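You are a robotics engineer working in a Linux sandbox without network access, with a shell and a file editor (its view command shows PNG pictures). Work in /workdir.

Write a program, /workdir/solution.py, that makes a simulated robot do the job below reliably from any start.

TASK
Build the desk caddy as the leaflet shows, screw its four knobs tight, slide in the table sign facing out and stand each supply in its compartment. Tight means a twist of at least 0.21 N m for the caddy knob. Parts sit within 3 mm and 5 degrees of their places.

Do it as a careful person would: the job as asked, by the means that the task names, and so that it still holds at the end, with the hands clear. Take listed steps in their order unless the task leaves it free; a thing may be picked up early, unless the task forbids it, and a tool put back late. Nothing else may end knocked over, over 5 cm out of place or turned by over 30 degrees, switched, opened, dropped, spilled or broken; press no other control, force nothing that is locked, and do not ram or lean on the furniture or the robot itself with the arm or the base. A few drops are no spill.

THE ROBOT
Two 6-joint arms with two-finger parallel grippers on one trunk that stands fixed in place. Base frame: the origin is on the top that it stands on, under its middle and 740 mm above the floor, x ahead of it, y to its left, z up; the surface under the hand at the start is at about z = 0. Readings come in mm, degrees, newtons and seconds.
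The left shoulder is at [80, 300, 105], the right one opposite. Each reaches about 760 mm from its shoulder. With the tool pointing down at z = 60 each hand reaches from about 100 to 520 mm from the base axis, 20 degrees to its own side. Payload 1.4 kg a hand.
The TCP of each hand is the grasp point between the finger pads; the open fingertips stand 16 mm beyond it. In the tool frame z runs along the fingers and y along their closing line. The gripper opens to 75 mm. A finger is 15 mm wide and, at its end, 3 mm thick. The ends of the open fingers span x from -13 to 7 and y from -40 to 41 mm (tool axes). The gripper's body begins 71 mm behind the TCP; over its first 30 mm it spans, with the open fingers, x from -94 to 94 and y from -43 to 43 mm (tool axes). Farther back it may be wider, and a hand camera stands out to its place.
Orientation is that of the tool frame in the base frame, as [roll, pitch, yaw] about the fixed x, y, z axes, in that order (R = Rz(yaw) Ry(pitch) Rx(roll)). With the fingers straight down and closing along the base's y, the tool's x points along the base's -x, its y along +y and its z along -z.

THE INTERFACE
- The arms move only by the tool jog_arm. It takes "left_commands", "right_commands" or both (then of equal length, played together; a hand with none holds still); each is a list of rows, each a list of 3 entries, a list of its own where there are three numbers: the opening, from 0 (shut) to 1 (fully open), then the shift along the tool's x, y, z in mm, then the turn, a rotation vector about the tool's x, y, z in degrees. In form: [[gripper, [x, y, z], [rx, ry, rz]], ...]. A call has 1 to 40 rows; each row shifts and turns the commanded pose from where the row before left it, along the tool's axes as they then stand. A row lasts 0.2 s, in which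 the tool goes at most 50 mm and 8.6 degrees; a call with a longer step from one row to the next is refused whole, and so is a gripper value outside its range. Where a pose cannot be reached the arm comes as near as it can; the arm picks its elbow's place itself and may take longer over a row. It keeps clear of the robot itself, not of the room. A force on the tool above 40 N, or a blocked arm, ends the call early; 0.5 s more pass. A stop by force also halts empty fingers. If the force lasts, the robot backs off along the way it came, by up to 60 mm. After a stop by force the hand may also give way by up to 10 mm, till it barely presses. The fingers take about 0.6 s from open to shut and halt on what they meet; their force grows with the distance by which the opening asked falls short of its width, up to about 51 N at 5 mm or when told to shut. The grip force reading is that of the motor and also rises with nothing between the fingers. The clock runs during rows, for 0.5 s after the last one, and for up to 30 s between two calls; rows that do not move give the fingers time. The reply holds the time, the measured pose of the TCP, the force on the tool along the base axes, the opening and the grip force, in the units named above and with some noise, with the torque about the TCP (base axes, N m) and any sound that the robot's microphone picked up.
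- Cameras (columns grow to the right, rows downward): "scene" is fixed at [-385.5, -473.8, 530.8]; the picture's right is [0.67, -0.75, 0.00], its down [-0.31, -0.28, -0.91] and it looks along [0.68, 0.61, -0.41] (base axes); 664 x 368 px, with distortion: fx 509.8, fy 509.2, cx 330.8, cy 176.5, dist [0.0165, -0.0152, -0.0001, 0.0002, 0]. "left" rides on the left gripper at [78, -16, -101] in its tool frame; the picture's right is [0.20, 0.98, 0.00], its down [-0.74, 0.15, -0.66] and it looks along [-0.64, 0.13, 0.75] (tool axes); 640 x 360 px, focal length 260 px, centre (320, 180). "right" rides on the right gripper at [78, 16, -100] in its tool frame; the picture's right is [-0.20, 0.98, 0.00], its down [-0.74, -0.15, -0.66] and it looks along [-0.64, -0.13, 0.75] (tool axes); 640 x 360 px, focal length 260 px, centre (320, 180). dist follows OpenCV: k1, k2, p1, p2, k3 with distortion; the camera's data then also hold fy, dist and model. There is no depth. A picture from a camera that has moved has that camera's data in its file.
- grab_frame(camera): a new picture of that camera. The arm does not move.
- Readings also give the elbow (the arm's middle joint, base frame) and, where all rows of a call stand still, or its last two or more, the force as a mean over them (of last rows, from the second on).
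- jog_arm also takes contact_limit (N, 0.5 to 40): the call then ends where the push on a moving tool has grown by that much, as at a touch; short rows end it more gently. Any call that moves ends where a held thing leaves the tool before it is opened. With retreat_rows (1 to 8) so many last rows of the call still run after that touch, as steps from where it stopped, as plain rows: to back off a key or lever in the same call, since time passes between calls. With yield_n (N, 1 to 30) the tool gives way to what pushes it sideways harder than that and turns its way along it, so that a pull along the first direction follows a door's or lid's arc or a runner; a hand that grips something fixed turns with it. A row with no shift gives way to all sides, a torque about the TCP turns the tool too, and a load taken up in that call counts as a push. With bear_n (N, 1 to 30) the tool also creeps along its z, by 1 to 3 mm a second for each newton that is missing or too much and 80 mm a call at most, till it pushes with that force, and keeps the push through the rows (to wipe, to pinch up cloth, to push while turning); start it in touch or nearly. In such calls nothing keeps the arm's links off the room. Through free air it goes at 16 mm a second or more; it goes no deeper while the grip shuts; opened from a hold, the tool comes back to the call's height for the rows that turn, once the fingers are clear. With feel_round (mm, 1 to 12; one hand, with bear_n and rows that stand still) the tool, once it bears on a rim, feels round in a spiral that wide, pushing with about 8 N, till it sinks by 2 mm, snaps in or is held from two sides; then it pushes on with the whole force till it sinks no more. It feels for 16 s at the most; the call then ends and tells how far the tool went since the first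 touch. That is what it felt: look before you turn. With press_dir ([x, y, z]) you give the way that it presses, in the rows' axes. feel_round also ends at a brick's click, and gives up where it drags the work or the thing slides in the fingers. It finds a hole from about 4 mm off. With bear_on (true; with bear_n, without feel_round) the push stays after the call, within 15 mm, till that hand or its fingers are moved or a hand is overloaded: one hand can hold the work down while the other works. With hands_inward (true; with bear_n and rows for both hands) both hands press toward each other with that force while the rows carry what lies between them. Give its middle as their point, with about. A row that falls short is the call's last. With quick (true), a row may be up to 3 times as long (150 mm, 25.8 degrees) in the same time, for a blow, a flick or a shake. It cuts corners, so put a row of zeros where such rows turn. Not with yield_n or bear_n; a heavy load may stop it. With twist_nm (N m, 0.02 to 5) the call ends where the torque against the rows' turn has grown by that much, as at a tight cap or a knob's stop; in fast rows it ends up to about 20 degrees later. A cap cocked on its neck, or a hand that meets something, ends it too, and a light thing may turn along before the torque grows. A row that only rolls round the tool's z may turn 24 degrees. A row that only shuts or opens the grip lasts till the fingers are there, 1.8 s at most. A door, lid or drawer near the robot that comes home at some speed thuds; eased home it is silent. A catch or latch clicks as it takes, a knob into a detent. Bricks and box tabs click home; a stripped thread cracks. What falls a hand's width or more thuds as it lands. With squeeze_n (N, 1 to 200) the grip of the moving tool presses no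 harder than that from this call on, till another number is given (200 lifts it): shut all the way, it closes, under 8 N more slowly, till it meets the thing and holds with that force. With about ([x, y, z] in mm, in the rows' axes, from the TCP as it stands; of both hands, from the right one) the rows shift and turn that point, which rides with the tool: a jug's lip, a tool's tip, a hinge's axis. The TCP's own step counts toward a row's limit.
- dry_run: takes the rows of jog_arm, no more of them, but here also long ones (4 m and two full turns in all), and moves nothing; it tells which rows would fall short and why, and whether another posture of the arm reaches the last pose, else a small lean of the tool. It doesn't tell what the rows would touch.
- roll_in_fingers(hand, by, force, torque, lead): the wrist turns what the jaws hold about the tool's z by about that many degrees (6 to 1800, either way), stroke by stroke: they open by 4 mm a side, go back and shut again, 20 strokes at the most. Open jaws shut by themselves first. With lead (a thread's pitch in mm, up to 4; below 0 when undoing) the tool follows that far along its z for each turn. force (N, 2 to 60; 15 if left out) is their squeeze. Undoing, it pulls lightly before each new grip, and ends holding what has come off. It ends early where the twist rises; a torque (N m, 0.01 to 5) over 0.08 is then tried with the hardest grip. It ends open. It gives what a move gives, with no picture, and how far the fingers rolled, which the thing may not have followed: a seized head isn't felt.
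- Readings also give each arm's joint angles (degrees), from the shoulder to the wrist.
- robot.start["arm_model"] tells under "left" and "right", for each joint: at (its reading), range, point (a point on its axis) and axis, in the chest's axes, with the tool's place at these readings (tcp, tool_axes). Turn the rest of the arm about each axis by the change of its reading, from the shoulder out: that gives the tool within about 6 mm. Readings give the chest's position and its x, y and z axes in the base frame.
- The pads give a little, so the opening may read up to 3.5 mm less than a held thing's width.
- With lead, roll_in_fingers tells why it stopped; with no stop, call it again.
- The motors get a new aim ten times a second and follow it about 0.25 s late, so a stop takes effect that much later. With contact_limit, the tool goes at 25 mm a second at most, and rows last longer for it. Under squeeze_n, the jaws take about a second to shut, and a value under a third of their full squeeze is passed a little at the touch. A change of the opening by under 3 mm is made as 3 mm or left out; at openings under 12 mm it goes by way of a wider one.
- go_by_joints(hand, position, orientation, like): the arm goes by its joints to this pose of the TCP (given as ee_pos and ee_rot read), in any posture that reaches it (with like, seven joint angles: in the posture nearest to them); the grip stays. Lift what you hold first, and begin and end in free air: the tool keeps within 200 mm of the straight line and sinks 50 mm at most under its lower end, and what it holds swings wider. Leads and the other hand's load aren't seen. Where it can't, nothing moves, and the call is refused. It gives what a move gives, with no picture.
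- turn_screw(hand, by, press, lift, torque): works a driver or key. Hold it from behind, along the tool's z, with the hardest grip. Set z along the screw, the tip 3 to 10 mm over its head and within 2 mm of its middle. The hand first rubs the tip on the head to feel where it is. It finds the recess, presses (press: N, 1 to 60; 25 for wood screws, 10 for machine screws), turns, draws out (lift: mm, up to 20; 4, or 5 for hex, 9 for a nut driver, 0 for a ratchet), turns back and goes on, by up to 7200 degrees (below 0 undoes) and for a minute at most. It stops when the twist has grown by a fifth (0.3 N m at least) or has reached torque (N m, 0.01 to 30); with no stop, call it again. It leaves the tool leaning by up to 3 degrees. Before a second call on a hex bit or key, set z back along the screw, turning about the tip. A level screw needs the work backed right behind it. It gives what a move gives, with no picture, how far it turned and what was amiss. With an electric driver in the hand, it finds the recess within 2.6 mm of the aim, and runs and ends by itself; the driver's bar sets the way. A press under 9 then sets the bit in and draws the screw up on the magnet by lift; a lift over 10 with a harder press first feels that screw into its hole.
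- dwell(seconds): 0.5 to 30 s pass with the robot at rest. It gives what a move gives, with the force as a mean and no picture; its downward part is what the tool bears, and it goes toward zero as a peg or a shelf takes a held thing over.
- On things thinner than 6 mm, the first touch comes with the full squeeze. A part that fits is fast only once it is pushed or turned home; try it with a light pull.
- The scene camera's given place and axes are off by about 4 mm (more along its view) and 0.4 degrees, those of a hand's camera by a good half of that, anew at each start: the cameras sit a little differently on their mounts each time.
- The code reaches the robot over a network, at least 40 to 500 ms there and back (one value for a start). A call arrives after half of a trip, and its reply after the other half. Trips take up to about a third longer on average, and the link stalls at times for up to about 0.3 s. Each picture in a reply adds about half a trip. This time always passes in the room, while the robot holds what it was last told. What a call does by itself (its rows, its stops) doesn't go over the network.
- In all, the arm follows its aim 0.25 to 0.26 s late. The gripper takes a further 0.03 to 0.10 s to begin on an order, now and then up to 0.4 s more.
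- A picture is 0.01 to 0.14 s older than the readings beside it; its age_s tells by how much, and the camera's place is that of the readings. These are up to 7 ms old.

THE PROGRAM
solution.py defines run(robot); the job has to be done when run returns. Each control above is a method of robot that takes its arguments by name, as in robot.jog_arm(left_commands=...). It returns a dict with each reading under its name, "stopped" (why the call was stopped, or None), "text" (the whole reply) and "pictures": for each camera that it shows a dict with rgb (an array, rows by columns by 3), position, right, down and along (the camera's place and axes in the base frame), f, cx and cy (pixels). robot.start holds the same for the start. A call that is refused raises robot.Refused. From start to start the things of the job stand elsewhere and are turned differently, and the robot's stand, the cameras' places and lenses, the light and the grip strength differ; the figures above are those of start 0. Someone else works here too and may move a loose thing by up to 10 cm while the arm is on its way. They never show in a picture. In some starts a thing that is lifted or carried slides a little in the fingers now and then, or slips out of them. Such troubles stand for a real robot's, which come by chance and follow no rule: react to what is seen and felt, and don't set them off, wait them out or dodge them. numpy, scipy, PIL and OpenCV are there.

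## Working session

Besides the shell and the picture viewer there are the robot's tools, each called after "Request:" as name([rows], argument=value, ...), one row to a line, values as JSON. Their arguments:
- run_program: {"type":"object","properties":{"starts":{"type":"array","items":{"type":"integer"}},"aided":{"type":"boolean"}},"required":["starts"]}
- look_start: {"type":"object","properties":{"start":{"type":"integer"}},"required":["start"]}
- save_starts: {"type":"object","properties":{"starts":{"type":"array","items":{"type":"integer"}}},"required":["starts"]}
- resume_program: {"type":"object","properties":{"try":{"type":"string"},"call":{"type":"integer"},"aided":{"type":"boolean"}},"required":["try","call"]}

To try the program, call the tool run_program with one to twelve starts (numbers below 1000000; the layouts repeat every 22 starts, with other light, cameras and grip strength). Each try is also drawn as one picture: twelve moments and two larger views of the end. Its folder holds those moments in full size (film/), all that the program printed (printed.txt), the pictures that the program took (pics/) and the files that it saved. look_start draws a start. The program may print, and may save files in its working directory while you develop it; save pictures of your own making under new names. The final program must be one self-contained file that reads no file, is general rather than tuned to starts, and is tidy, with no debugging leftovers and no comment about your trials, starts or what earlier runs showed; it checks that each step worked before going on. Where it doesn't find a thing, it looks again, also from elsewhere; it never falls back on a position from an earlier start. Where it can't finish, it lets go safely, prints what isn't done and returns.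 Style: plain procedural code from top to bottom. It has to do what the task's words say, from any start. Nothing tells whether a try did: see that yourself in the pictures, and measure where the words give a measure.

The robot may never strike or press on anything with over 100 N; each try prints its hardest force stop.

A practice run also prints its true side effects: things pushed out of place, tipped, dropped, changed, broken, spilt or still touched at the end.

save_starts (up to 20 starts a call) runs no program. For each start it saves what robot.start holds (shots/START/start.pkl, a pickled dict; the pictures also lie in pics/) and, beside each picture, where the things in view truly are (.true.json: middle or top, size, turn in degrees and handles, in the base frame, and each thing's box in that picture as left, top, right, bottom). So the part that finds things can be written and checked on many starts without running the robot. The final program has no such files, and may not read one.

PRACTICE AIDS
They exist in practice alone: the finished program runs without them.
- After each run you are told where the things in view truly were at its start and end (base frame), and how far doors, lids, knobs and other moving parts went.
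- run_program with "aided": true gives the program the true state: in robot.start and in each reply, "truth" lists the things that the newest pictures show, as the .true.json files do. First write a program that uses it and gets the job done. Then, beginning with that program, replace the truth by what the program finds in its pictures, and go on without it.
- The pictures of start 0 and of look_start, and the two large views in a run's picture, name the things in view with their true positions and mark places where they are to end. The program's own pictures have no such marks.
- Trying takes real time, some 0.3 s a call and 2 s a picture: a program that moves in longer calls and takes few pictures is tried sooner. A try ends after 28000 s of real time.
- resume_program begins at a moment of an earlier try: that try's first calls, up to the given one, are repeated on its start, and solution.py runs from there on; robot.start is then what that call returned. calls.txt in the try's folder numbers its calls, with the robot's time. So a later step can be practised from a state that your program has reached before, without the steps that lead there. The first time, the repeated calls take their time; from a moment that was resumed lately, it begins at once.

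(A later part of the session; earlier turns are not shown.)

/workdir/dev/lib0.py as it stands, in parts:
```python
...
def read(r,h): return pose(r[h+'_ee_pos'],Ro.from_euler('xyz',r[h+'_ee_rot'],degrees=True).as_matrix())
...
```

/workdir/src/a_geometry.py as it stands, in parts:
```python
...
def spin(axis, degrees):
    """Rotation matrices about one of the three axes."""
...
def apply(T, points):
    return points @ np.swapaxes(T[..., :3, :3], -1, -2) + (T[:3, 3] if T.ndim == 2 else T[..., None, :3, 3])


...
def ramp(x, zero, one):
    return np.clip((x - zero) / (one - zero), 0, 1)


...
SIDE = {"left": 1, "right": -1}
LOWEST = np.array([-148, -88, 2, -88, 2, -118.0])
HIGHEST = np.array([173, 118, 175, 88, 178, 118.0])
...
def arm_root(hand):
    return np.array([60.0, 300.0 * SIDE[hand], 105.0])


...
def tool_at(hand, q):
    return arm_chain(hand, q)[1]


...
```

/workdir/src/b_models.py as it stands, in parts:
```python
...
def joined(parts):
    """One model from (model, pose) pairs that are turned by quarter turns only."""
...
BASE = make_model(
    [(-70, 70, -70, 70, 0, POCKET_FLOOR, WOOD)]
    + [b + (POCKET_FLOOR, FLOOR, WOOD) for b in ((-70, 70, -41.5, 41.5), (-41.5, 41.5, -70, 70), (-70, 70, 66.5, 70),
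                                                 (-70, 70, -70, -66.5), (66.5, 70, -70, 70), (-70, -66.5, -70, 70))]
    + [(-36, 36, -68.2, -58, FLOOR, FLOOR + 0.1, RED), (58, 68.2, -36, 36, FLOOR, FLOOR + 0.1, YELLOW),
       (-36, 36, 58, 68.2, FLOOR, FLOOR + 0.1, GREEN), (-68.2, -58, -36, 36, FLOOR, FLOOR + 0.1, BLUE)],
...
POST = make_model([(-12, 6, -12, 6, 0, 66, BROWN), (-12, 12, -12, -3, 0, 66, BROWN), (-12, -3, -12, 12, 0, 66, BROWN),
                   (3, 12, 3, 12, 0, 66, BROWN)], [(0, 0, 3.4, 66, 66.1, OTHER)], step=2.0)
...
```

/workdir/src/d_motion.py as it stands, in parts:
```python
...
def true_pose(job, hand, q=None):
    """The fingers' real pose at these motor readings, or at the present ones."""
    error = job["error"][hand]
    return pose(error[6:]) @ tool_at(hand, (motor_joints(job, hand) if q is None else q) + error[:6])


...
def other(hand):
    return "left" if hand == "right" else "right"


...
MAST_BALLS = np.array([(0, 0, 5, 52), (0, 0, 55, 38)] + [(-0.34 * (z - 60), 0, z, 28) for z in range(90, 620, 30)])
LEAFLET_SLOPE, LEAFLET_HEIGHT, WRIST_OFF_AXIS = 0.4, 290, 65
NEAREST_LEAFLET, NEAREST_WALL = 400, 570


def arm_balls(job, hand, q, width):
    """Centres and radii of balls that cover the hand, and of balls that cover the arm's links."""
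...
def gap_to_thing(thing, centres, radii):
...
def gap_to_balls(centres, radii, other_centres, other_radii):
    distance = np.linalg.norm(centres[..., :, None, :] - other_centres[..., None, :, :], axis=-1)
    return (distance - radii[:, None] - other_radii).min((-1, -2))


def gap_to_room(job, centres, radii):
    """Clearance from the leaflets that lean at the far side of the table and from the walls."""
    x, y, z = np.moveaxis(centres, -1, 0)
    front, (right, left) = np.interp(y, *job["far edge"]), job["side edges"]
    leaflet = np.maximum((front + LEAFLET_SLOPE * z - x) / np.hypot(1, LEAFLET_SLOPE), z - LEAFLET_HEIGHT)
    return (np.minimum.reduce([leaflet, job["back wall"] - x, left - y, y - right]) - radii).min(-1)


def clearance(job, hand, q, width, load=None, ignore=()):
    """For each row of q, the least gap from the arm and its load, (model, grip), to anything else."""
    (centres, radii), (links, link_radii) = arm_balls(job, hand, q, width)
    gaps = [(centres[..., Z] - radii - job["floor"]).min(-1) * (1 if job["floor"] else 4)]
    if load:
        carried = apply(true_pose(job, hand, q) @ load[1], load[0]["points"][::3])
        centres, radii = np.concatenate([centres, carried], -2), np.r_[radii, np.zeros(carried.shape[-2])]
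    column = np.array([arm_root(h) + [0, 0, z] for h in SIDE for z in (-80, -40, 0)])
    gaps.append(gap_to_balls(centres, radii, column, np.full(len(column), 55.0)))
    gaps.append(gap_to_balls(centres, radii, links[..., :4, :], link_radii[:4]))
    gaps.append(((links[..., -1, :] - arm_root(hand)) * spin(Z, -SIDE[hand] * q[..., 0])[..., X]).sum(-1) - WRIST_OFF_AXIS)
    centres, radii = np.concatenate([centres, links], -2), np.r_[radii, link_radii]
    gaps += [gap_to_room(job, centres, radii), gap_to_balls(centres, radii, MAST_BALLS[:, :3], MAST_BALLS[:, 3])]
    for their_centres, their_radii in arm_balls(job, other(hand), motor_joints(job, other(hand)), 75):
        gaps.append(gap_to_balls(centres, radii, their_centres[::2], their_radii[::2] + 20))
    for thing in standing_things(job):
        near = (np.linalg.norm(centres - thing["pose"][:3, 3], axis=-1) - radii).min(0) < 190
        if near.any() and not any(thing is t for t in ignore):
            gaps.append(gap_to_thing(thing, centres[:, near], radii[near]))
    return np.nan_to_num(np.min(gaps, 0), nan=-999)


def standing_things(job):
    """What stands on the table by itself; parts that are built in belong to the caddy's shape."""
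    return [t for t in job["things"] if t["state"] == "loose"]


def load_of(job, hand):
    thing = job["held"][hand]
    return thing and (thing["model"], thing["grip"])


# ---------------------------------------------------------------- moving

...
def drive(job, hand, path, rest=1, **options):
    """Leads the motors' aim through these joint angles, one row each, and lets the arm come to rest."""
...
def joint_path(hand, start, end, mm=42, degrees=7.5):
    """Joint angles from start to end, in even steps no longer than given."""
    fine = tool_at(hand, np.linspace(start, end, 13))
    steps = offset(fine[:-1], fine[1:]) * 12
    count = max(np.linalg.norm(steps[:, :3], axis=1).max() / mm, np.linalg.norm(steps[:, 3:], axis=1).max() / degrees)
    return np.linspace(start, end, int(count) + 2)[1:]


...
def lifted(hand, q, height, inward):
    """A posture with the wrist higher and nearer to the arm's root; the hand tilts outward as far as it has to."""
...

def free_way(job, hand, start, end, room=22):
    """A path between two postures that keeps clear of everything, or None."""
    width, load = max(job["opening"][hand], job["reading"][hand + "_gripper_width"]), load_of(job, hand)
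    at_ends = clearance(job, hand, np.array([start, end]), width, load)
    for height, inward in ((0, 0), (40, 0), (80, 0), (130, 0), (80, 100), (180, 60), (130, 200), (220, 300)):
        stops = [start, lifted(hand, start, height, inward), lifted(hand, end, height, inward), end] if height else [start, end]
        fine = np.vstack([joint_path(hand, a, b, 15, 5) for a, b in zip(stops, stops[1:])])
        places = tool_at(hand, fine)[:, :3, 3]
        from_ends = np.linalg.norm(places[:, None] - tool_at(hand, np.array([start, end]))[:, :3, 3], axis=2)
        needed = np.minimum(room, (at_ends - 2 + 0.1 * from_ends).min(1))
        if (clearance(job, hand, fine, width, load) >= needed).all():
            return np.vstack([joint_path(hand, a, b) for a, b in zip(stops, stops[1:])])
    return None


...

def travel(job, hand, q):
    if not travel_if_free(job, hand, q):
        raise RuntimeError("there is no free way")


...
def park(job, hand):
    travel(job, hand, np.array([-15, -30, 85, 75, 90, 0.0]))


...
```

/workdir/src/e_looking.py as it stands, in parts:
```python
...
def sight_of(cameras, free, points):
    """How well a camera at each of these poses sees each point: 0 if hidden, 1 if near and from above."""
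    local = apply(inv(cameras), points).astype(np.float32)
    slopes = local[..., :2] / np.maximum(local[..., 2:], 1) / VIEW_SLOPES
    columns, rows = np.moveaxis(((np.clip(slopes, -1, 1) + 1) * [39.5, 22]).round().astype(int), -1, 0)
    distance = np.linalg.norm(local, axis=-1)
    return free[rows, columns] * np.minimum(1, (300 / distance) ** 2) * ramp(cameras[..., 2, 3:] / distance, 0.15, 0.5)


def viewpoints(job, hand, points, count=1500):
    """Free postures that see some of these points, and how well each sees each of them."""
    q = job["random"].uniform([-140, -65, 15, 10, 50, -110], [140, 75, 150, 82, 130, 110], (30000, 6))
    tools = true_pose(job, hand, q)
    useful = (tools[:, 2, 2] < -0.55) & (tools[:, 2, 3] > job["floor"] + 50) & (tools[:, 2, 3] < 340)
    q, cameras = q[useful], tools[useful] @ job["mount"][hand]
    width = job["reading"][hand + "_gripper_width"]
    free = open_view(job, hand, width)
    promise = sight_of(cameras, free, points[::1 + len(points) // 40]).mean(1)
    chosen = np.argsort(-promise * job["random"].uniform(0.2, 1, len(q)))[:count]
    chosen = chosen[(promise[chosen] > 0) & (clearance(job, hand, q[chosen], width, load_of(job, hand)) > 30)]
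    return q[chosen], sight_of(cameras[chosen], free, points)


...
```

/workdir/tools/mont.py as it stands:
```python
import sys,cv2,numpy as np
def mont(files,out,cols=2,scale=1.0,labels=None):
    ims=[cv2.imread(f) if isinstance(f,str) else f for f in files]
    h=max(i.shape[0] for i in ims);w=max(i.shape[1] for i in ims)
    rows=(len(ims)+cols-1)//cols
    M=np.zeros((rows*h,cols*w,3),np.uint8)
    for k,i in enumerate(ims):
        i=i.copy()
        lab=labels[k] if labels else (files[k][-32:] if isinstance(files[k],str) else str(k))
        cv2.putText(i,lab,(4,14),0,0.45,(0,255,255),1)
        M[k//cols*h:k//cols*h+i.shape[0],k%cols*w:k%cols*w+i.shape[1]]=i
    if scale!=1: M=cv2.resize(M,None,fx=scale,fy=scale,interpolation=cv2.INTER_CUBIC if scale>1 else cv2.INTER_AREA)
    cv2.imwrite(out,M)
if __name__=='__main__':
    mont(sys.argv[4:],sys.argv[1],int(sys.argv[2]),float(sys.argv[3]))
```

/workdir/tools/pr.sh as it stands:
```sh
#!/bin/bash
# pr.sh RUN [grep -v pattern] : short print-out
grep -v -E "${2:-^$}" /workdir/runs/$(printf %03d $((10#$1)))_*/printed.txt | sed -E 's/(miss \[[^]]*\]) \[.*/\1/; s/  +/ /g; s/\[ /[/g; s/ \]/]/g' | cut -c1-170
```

View /workdir/start0/pics/000_scene.png

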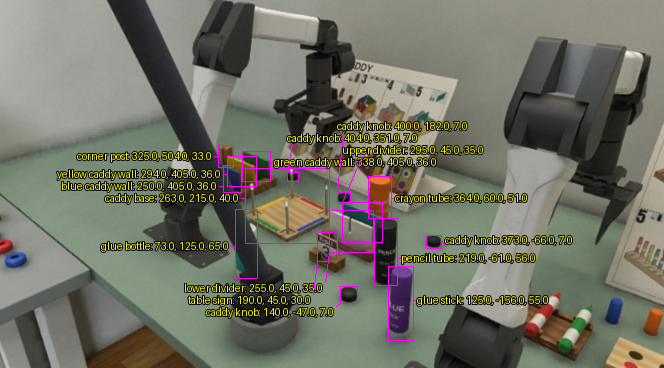

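```bash
cd /workdir && cat dev/x4.py dev/x5.py; ls runs/023_start0 runs/023_start0/film; tools/pr.sh 23 | tail -70
```

```text
def kn(): return [(t['centre'],t['yaw'],t['tilt']) for t in DEV.get('truth',[]) if 'knob' in t['name'] and t['centre'][2]>30]
def main(robot):
    job=restore(robot);relink(job);hand='left';c=job['caddy'];t=T_(job,'knob0')
    s=upright(54,54,72.6,yaw_of(inv(c['pose'])@t['pose']))
    job["sag"] = true_pose(job, hand, job["aim"][hand])[Z, 3] - true_pose(job, hand)[Z, 3]
    lower_to(job,hand,s,1);look(job,hand);note(kn(),truth('base'))
    F=c['pose']@s;A=true_pose(job,hand,job['aim'][hand]);now=0
    def swing(a,b,**o):
        n=int(abs(b-a)/7.5)+1
        return drive(job,hand,joints_to_reach(job,hand,np.array([F@upright(0,0,0,x)@inv(F)@A for x in np.linspace(a,b,n+1)[1:]])),**o)
    mid=-job['aim'][hand][5];note(mid)
    lo,hi=mid-90,mid+90
    for k in range(16):
        if now>lo: r=swing(now,lo,twist_nm=.3);note('stroke',k,from_seat(job,hand,s),r[hand+'_moment'],r[hand+'_wrist_force'],r[hand+'_gripper_width'],[x for x in r['text'].split('\n') if 'sound' in x.lower()])
        if job['reading']['stopped']: look(job,hand);note(kn(),truth('base'));break
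        set_opening(job,hand,42,rest=2);look(job,hand);note(kn(),truth('base'));swing(max(lo,min(now,lo)),hi);now=hi;set_opening(job,hand,0,rest=6)
    checkpoint(job,'end')
def kn(): return [(t['centre'],t['yaw'],t['tilt']) for t in DEV.get('truth',[]) if 'knob' in t['name'] and t['centre'][2]>30]
def main(robot):
    job=restore(robot);relink(job);hand='left';c=job['caddy'];t=T_(job,'knob0');DEV['calls']=353
    L=pickle.loads(zlib.decompress(base64.b64decode(AIM)));job['aim'][hand]=L;job['reading']=robot.start;job['opening'][hand]=42;job['held'][hand]=None
    v=look(job,hand);note(locate(job,v,c,15),kn(),truth('base'))
    s=upright(54,54,72.6,yaw_of(inv(c['pose'])@true_pose(job,hand)@inv(pose([0,0,0],DOWN))));F=c['pose']@s;A=F@pose([0,0,19.5],DOWN)
    mid=-job['aim'][hand][5];note(mid)
    def swing(a,b,A,deg=7.5,**o):
        n=int(abs(b-a)/deg)+1
        return drive(job,hand,joints_to_reach(job,hand,np.array([F@upright(0,0,0,x)@inv(F)@A for x in np.linspace(a,b,n+1)[1:]])),**o)
    move_straight(job,hand,A);hi=mid+100;swing(0,hi,A,18,quick=True);note('w',set_opening(job,hand,0,rest=4,squeeze_n=200))
    z0=true_pose(job,hand)[2,3];r=carry_on(job,hand,[0,0,-16],mm=4);note('press',true_pose(job,hand)[2,3]-z0,r[hand+'_wrist_force'],r[hand+'_moment']);A=raised(A,-16)
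    now=hi
    for k in range(26):
        r=swing(now,now-7,A,4);now-=7
        note(k,round(yaw_of(inv(F)@true_pose(job,hand)@pose(R=DOWN))-now,1),r[hand+'_moment'],r[hand+'_wrist_force'],r[hand+'_gripper_width'],[x for x in r if 'sound' in x.lower() or 'heard' in x.lower()])
        if k%3==2: look(job,hand);note(kn(),truth('base'))
        if r['stopped']: break
    note(r['text'])
runs/023_start0:
calls.txt
ck_299.pkl
film
film.png
log.pkl
pics
printed.txt
solution.py

runs/023_start0/film:
00_425s.png
01_448s.png
02_448s.png
03_473s.png
04_498s.png
05_526s.png
06_526s.png
07_554s.png
08_585s.png
09_616s.png
10_616s.png
11_646s.png
[418 596s] in hand red 0.79 0.96 [-0.29 -0.08 -0.1 -0.07 0.08 -0.02]
[420 598s] locate caddy 0.88 0.93 [0.33 -0.05 0.01 -0.01 -0.08 -0.02]
[420 598s] in hand red 0.84 0.96 [-0.39 -0.08 0.02 -0.08 0.09 -0.05]
[420 598s] line up miss [-1.06 0.52 -0.9 -0.24 0.11 0.03]
[422 601s] locate caddy 0.86 0.93 [0.15 0.09 -0.02 0. 0.04 0.01]
[422 601s] in hand red 0.86 0.96 [-0.1 -0.03 -0.09 -0.05 0.06 -0.03]
[422 601s] line up miss [-0.79 0.63 0.93 -0.16 0.41 0.08]
[423 602s] lower 55.6 [-0.02 1.5 61.52 -0.46 0.6 0.16] [4.9, -2.4, 7.1]
[424 604s] lower 72.6 [0.02 1.87 70.19 -0.36 0.6 0.13] [-2.8, -1.0, -2.3]
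[425 604s] in hand red 0.86 0.95 [-0.4 -0.11 -0.06 -0.11 0. -0.07]
[427 606s] locate caddy 0.89 0.93 [-0.16 0.07 -0.05 -0. 0.12 0.03]
[427 606s] in hand red 0.77 0.96 [-0.06 0.09 -0.1 0.07 -0.08 -0.1]
[427 606s] line up miss [0.1 -0.06 0.09 0.23 -0.09 0.01]
[428 608s] lower 55.6 [-0.49 -0.79 61.59 -0.56 0.28 0.04] [2.4, -0.2, 4.7]
[429 610s] lower 72.6 [0.68 -0.17 70.95 -0.36 0.28 0.08] [-3.5, -1.1, -2.2]
[430 610s] in hand red 0.84 0.95 [0.05 0.06 0.02 0.03 -0.1 -0.06]
[432 612s] locate caddy 0.88 0.93 [0.24 0.2 -0.12 0.07 -0.03 0.09]
[432 612s] in hand red 0.85 0.96 [0.15 0. 0.14 -0.01 -0.09 0.07]
[432 612s] line up miss [0.53 0.95 -1.1 0.04 0.05 -0.3]
[434 614s] locate caddy 0.89 0.94 [-0.03 -0.2 0.24 -0.09 -0.05 -0.09]
[434 614s] in hand red 0.89 0.96 [-0.28 -0.11 0.01 -0.11 0.1 -0.02]
[434 614s] line up miss [0.43 -0.36 0.3 0.13 0.11 0.07]
[435 616s] lower 55.6 [-0.37 0.3 61.53 -0.66 0.57 0.1] [2.2, -2.0, 5.5]
[436 618s] lower 72.6 [0.55 1.74 70.77 -0.46 0.57 0.04] [-2.7, -1.4, -2.9]
[437 618s] in hand red 0.84 0.95 [-0.29 -0.15 0.09 -0.14 0.08 0.02]
[439 620s] locate caddy 0.89 0.93 [0.51 -0.19 -0.07 0.03 -0.1 0.12]
[439 620s] in hand red 0.72 0.96 [0.39 0.23 -0.11 0.23 -0.09 -0.01]
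[439 620s] line up miss [-0.94 -1.43 -1.65 0.02 0.17 -0.22]
[441 622s] locate caddy 0.89 0.92 [-0.12 0.18 -0.12 -0.08 0.1 0.33]
[441 622s] in hand red 0.78 0.96 [0.17 0.12 0.06 0.1 -0.05 0.01]
[441 622s] line up miss [-0.86 -0.41 0.11 0.02 -0.31 -0.49]
[442 624s] lower 55.6 [-0.23 -1.41 61.28 -0.18 -0.02 -0.45] [4.8, -1.4, 6.3]
[443 626s] lower 72.6 [0.82 0.34 69.39 0.28 0.19 -0.31] [-1.3, -1.0, -3.1]
[444 626s] in hand red 0.85 0.96 [-0.23 -0.09 -0.18 -0.07 0.02 0.05]
[446 628s] locate caddy 0.85 0.93 [0.16 -0.16 0.22 0.08 -0.04 -0.1]
[446 628s] in hand red 0.74 0.96 [0.36 0.26 -0.05 0.3 -0.11 0.02]
[446 628s] line up miss [1.96 -0.04 2.77 -0.36 -0.13 0.43]
[448 630s] locate caddy 0.89 0.93 [0.14 0.11 -0.09 0.05 0.03 0.15]
[448 630s] in hand red 0.88 0.96 [-0.74 -0.28 0.19 -0.19 0.06 -0.07]
[448 630s] line up miss [-1.39 1. 1.55 -0.13 0.15 -0.34]
[450 632s] locate caddy 0.92 0.92 [0.05 0.19 -0.01 0. 0.04 -0.13]
[450 632s] in hand red 0.84 0.96 [-0.14 -0.17 0.07 -0.12 0.1 0.09]
[450 632s] line up miss [0.05 0.5 3.02 -0.16 0.09 0.49]
[451 634s] lower 55.6 [-3.28 -0.22 63.14 -0.9 1.55 0.35] [3.0, -1.1, 9.3]
[452 636s] lower 72.6 [-0.01 1.81 66.96 -0.01 0.98 0.39] [-2.4, -0.4, -2.9]
[453 636s] in hand red 0.56 0.96 [1.49 -0.56 -0.46 -1.18 0.06 0.13]
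[455 638s] locate caddy 0.86 0.95 [0.07 -0.38 -0.2 -0.09 -0. 0.06]
[455 638s] in hand red 0.52 0.96 [1.02 0.82 -0.27 0.24 0.13 -0.16]
[455 638s] line up miss [1.43 -0.23 -2.22 0.15 -0.26 0.08]
[457 640s] locate caddy 0.89 0.93 [-0.26 0.07 -0.04 0.04 0.01 -0.02]
[457 640s] in hand red 0.53 0.95 [1.45 0.99 -0.42 0.54 0.11 0.26]
[457 640s] line up miss [2.03 -0.11 -1.45 0.38 0.07 0.17]
[459 642s] locate caddy 0.88 0.94 [0.09 0.05 0.51 -0.04 -0.04 -0.08]
[459 642s] in hand red 0.48 0.96 [0.02 -0.35 -0.12 -0.85 -0.03 -0.11]
[459 642s] line up miss [0.31 -0.77 -1.45 0.14 0.09 -0.16]
[460 644s] lower 55.6 [-1.34 -1.46 60.96 -0.26 0.27 -0.15] [4.4, -0.6, 7.6]
[461 646s] lower 72.6 [-0.28 1.03 67.74 0.13 0.09 -0.06] [-1.8, -1.0, -2.9]
[462 646s] in hand red 0.54 0.97 [0.49 -0.64 0.02 -1.26 -0.01 0.02]
Traceback (most recent call last):
 File "solution.py", line 1136, in run
 try: main(robot)
 ~~~~^^^^^^^
 File "solution.py", line 1124, in main
 t,s=do(job,hand,'red',plate_grasps(50,centre=True,y=2.3),[WALL_SEATS['red']],62.6);done(job,hand,t,s,'red')
 ~~^^^^^^^^^^^^^^^^^^^^^^^^^^^^^^^^^^^^^^^^^^^^^^^^^^^^^^^^^^^^^^^^^^^^^^^^^^^^
 File "solution.py", line 1114, in do
 assert insert(job,hand,o[4],entry,end,tol)
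 ~~~~~~^^^^^^^^^^^^^^^^^^^^^^^^^^^^^
AssertionError
[462 646s] real time 343.17
```

```bash
cd /workdir && cp -r src src_bak1 && python3 - <<'EOF'
import re
def sub(f,a,b,n=1):
    s=open(f).read(); assert s.count(a)>=1,(f,a); open(f,'w').write(s.replace(a,b) if n==0 else s.replace(a,b,n))
sub('src/a_geometry.py','[-148, -88, 2, -88','[-148, -88, 16, -88')
# ---- motion
f='src/d_motion.py'
s=open(f).read()
a=s.index('def clearance(');b=s.index('def standing_things(')
s=s[:a]+'''def gap_to_fixtures(job, centres, radii):
    """Clearance from the room and from the camera's mast."""
    return np.minimum(gap_to_room(job, centres, radii), gap_to_balls(centres, radii, MAST_BALLS[:, :3], MAST_BALLS[:, 3]))


def gap_to_things(job, centres, radii, ignore=None):
    """For each row of balls, the least gap to what stands on the table."""
    gap = np.full(len(centres), 999.0)
    for thing in standing_things(job) + job["racks"]:
        near = np.linalg.norm(centres - thing["pose"][:3, 3], axis=-1) - radii < 190
        rows, columns = near.any(1), near.any(0)
        if rows.any() and thing is not ignore:
            gap[rows] = np.minimum(gap[rows], gap_to_thing(thing, centres[rows][:, columns], radii[columns]))
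    return gap


def clearance(job, hand, q, width, load=None, ignore=None):
    """For each row of q, the least gap from the arm and its load to anything else, and their least height."""
    (centres, radii), (links, link_radii) = arm_balls(job, hand, q, width)
    if load:
        carried = apply(true_pose(job, hand, q) @ load["grip"], load["model"]["points"][::3])
        centres, radii = np.concatenate([centres, carried], -2), np.r_[radii, np.zeros(carried.shape[-2])]
    lowest = (centres[..., Z] - radii).min(-1)
    gaps = [gap_to_balls(centres, radii, COLUMN_BALLS[:, :3], COLUMN_BALLS[:, 3]),
            gap_to_balls(centres, radii, links[..., :4, :], link_radii[:4]),
            ((links[..., -1, :] - arm_root(hand)) * spin(Z, -SIDE[hand] * q[..., 0])[..., X]).sum(-1) - WRIST_OFF_AXIS]
    centres, radii = np.concatenate([centres, links], -2), np.r_[radii, link_radii]
    gaps += [gap_to_fixtures(job, centres, radii), gap_to_things(job, centres, radii, ignore)]
    for their_centres, their_radii in arm_balls(job, other(hand), PARKED, 75):
        gaps.append(gap_to_balls(centres, radii, their_centres[::2], their_radii[::2] + 20))
    return np.nan_to_num([np.min(gaps, 0), lowest], nan=-999)


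'''+s[b:]
a=s.index('def load_of(');b=s.index('# ---------------------------------------------------------------- moving')
s=s[:a]+s[b:]
s=s.replace('''LEAFLET_SLOPE, LEAFLET''','''COLUMN_BALLS = np.array([(60, y, z, 55) for y in (-300, 300) for z in (25, 65, 105)])
PARKED = np.array([-15, -30, 85, 75, 90, 0.0])
LEAFLET_SLOPE, LEAFLET''',1)
s=s.replace('NEAREST_LEAFLET, NEAREST_WALL = 400, 570\n','NEAREST_LEAFLET, NEAREST_WALL = 400, 570\nOVER_EVERYTHING, OVER_CLUTTER = 145, 65\n')
a=s.index('def free_way(');b=s.index('def travel(')
s=s[:a]+'''def free_way(job, hand, start, end):
    """A path between two postures that keeps clear of everything and, away from its ends, well over the table; or None."""
    width, load = max(job["opening"][hand], job["reading"][hand + "_gripper_width"]), job["held"][hand]
    end_gaps, end_heights = clearance(job, hand, np.array([start, end]), width, load)
    for height, inward in ((0, 0), (40, 0), (80, 0), (130, 0), (80, 100), (180, 60), (130, 200), (220, 300)):
        stops = [start, lifted(hand, start, height, inward), lifted(hand, end, height, inward), end] if height else [start, end]
        fine = np.vstack([joint_path(hand, a, b, 15, 5) for a, b in zip(stops, stops[1:])])
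        from_ends = np.linalg.norm(tool_at(hand, fine)[:, None, :3, 3] - tool_at(hand, np.array([start, end]))[:, :3, 3], axis=2)
        gaps, heights = clearance(job, hand, fine, width, load)
        if ((gaps >= np.minimum(22, (end_gaps - 2 + 0.1 * from_ends).min(1))).all()
                and (heights >= np.minimum(job["floor"], (end_heights - 4 + 0.4 * from_ends).min(1))).all()):
            return np.vstack([joint_path(hand, a, b) for a, b in zip(stops, stops[1:])])
    return None


def travel_if_free(job, hand, q):
    """Takes the arm through free air to this posture, with the other one parked; tells whether there was a way."""
    path = free_way(job, hand, job["aim"][hand], q)
    if path is None:
        return False
    if job["at work"] == other(hand):
        park(job, other(hand))
    job["at work"] = hand
    if drive(job, hand, path)["stopped"]:
        raise RuntimeError("the arm was stopped on its way")
    return True


'''+s[b:]
s=s.replace('''    travel(job, hand, np.array([-15, -30, 85, 75, 90, 0.0]))
''','''    travel(job, hand, PARKED)
    job["at work"] = None
''')
open(f,'w').write(s)
f='src/e_looking.py'
sub(f,'(tools[:, 2, 3] > job["floor"] + 50)','(tools[:, 2, 3] > job["floor"] + 25)')
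sub(f,'''    chosen = chosen[(promise[chosen] > 0) & (clearance(job, hand, q[chosen], width, load_of(job, hand)) > 30)]
''','''    gaps, heights = clearance(job, hand, q[chosen], width, job["held"][hand])
    chosen = chosen[(promise[chosen] > 0) & (gaps > 30) & (heights > job["floor"] + 10)]
''')
sub(f,'ramp(cameras[..., 2, 3:] / distance, 0.15, 0.5)','ramp(cameras[..., 2, 3:] / distance, 0.15, 0.6)')
EOF
python3 - <<'EOF'
exec(open('/workdir/dev/off.py').read())
print(tool_at('left',PARKED))
print(np.__version__)
import time;t=time.time();m=joined([(BASE,np.eye(4))]+[(POST,s) for s in POSTS[0]['seats']]+[(w['model'],w['seats'][0]) for w in WALLS+LOWERS+UPPERS+SIGNS+SUPPLIES]);print(time.time()-t,len(m['low']),len(m['points']))
EOF
grep -n "roll_in\|twist\|sound" runs/021_start0/printed.txt runs/022_start0/printed.txt runs/020_start0/printed.txt | head -8; tools/pr.sh 22 | head -40
```

```text
[[ -0.62  -0.26   0.74 262.92]
 [ -0.17   0.97   0.2  354.37]
 [ -0.77   0.    -0.64 335.14]
 [  0.     0.     0.     1.  ]]
2.3.5
0.07126879692077637 52 6276
runs/020_start0/printed.txt:29:    r=swing(now,lo,twist_nm=.3);note('stroke',k,from_seat(job,hand,s),r[hand+'_moment'],r[hand+'_wrist_force'],r[hand+'_gripper_width'],[x for x in r['text'].split('\n') if 'sound' in x.lower()])
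[354 0s] locate caddy 0.82 0.85 [-1.41 9.65 0.89 -0. 0.48 -2.53]
[354 0s] True [([317.0, 294.0, 80.0], 87.0, 0)] [([267.0, 237.0, 40.0], 4.0, 0)]
[354 0s] 72.63
[357 650s] w 26.6
[358 652s] press -0.7 [3.4, 1.4, 11.3] [0.09, 0.37, -0.05]
[359 653s] 0 0.9 [0.09, 0.42, 0.08] [0.6, -0.4, 9.4] 26.6 []
[360 654s] 1 1.1 [0.14, 0.24, 0.13] [-2.3, 1.4, 8.5] 26.8 []
[361 656s] 2 1.7 [0.02, 0.18, 0.13] [-2.4, 1.5, 8.4] 26.8 []
[362 656s] [([318.0, 294.0, 80.0], 68.0, 0)] [([267.0, 237.0, 40.0], 4.0, 0)]
[363 657s] 3 2.7 [0.11, 0.28, 0.25] [-0.4, 1.8, 8.6] 26.8 []
[364 659s] 4 3.0 [0.16, 0.09, 0.38] [-1.5, 0.1, 7.9] 26.8 []
[365 660s] 5 3.6 [0.12, 0.17, 0.39] [-2.4, 1.3, 8.8] 26.8 []
[366 660s] [([318.0, 294.0, 80.0], 49.0, 0)] [([266.0, 238.0, 40.0], 2.0, 0)]
[367 661s] 6 2.5 [0.05, -0.03, 0.23] [-3.1, 0.3, 8.3] 26.0 []
[368 663s] 7 3.6 [-0.04, 0.0, 0.38] [-2.2, 0.9, 8.6] 25.8 []
[369 664s] 8 3.6 [0.07, 0.0, 0.4] [-2.9, 0.8, 7.8] 25.8 []
[370 664s] [([316.0, 295.0, 80.0], 41.0, 0)] [([258.0, 245.0, 40.0], -4.0, 0)]
[371 665s] 9 3.6 [-0.02, -0.02, 0.36] [-0.9, 1.3, 8.0] 25.8 []
[372 667s] STOPPED jog_arm stopped in row 3 (left hand): the held thing left the tool; the commanded pose is now the measured one
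[372 667s] 10 1.0 [0.0, -0.01, 0.02] [-0.3, -0.6, -0.1] 0.0 []
[372 667s] t: 667.0
left_ee_pos: [318.6, 299.5, 80.6]
left_ee_rot: [-178.0, -2.1, -165.5]
left_wrist_force: [-0.3, -0.6, -0.1]
left_moment: [0.0, -0.01, 0.02]
left_gripper_width: 0.0
left_finger_force: 36.0
left_joint angles: [-3.3, 8.8, 0.0, 105.7, 67.1, 87.6, 11.2]
left_elbow: [119.9, 302.9, 366.2]
right_ee_pos: [227.0, -345.6, 337.8]
right_ee_rot: [-179.8, 50.0, 164.9]
right_wrist_force: [0.0, -0.2, -0.6]
right_moment: [0.0, 0.02, -0.05]
right_gripper_width: 0.0
right_finger_force: 39.4
right_joint angles: [-15.0, -34.8, 0.0, 84.5, 80.3, 90.2, 0.1]
right_elbow: [-66.0, -266.0, 322.0]
left joints allow a turn about the tool's z of: [130.0, -110.0]
chest position: [0.1, 0.1, 105.0]
chest axes: [[1.0, 0.0, 0.0], [0.0, 1.0, 0.0], [0.0, 0.0, 1.0]]
```

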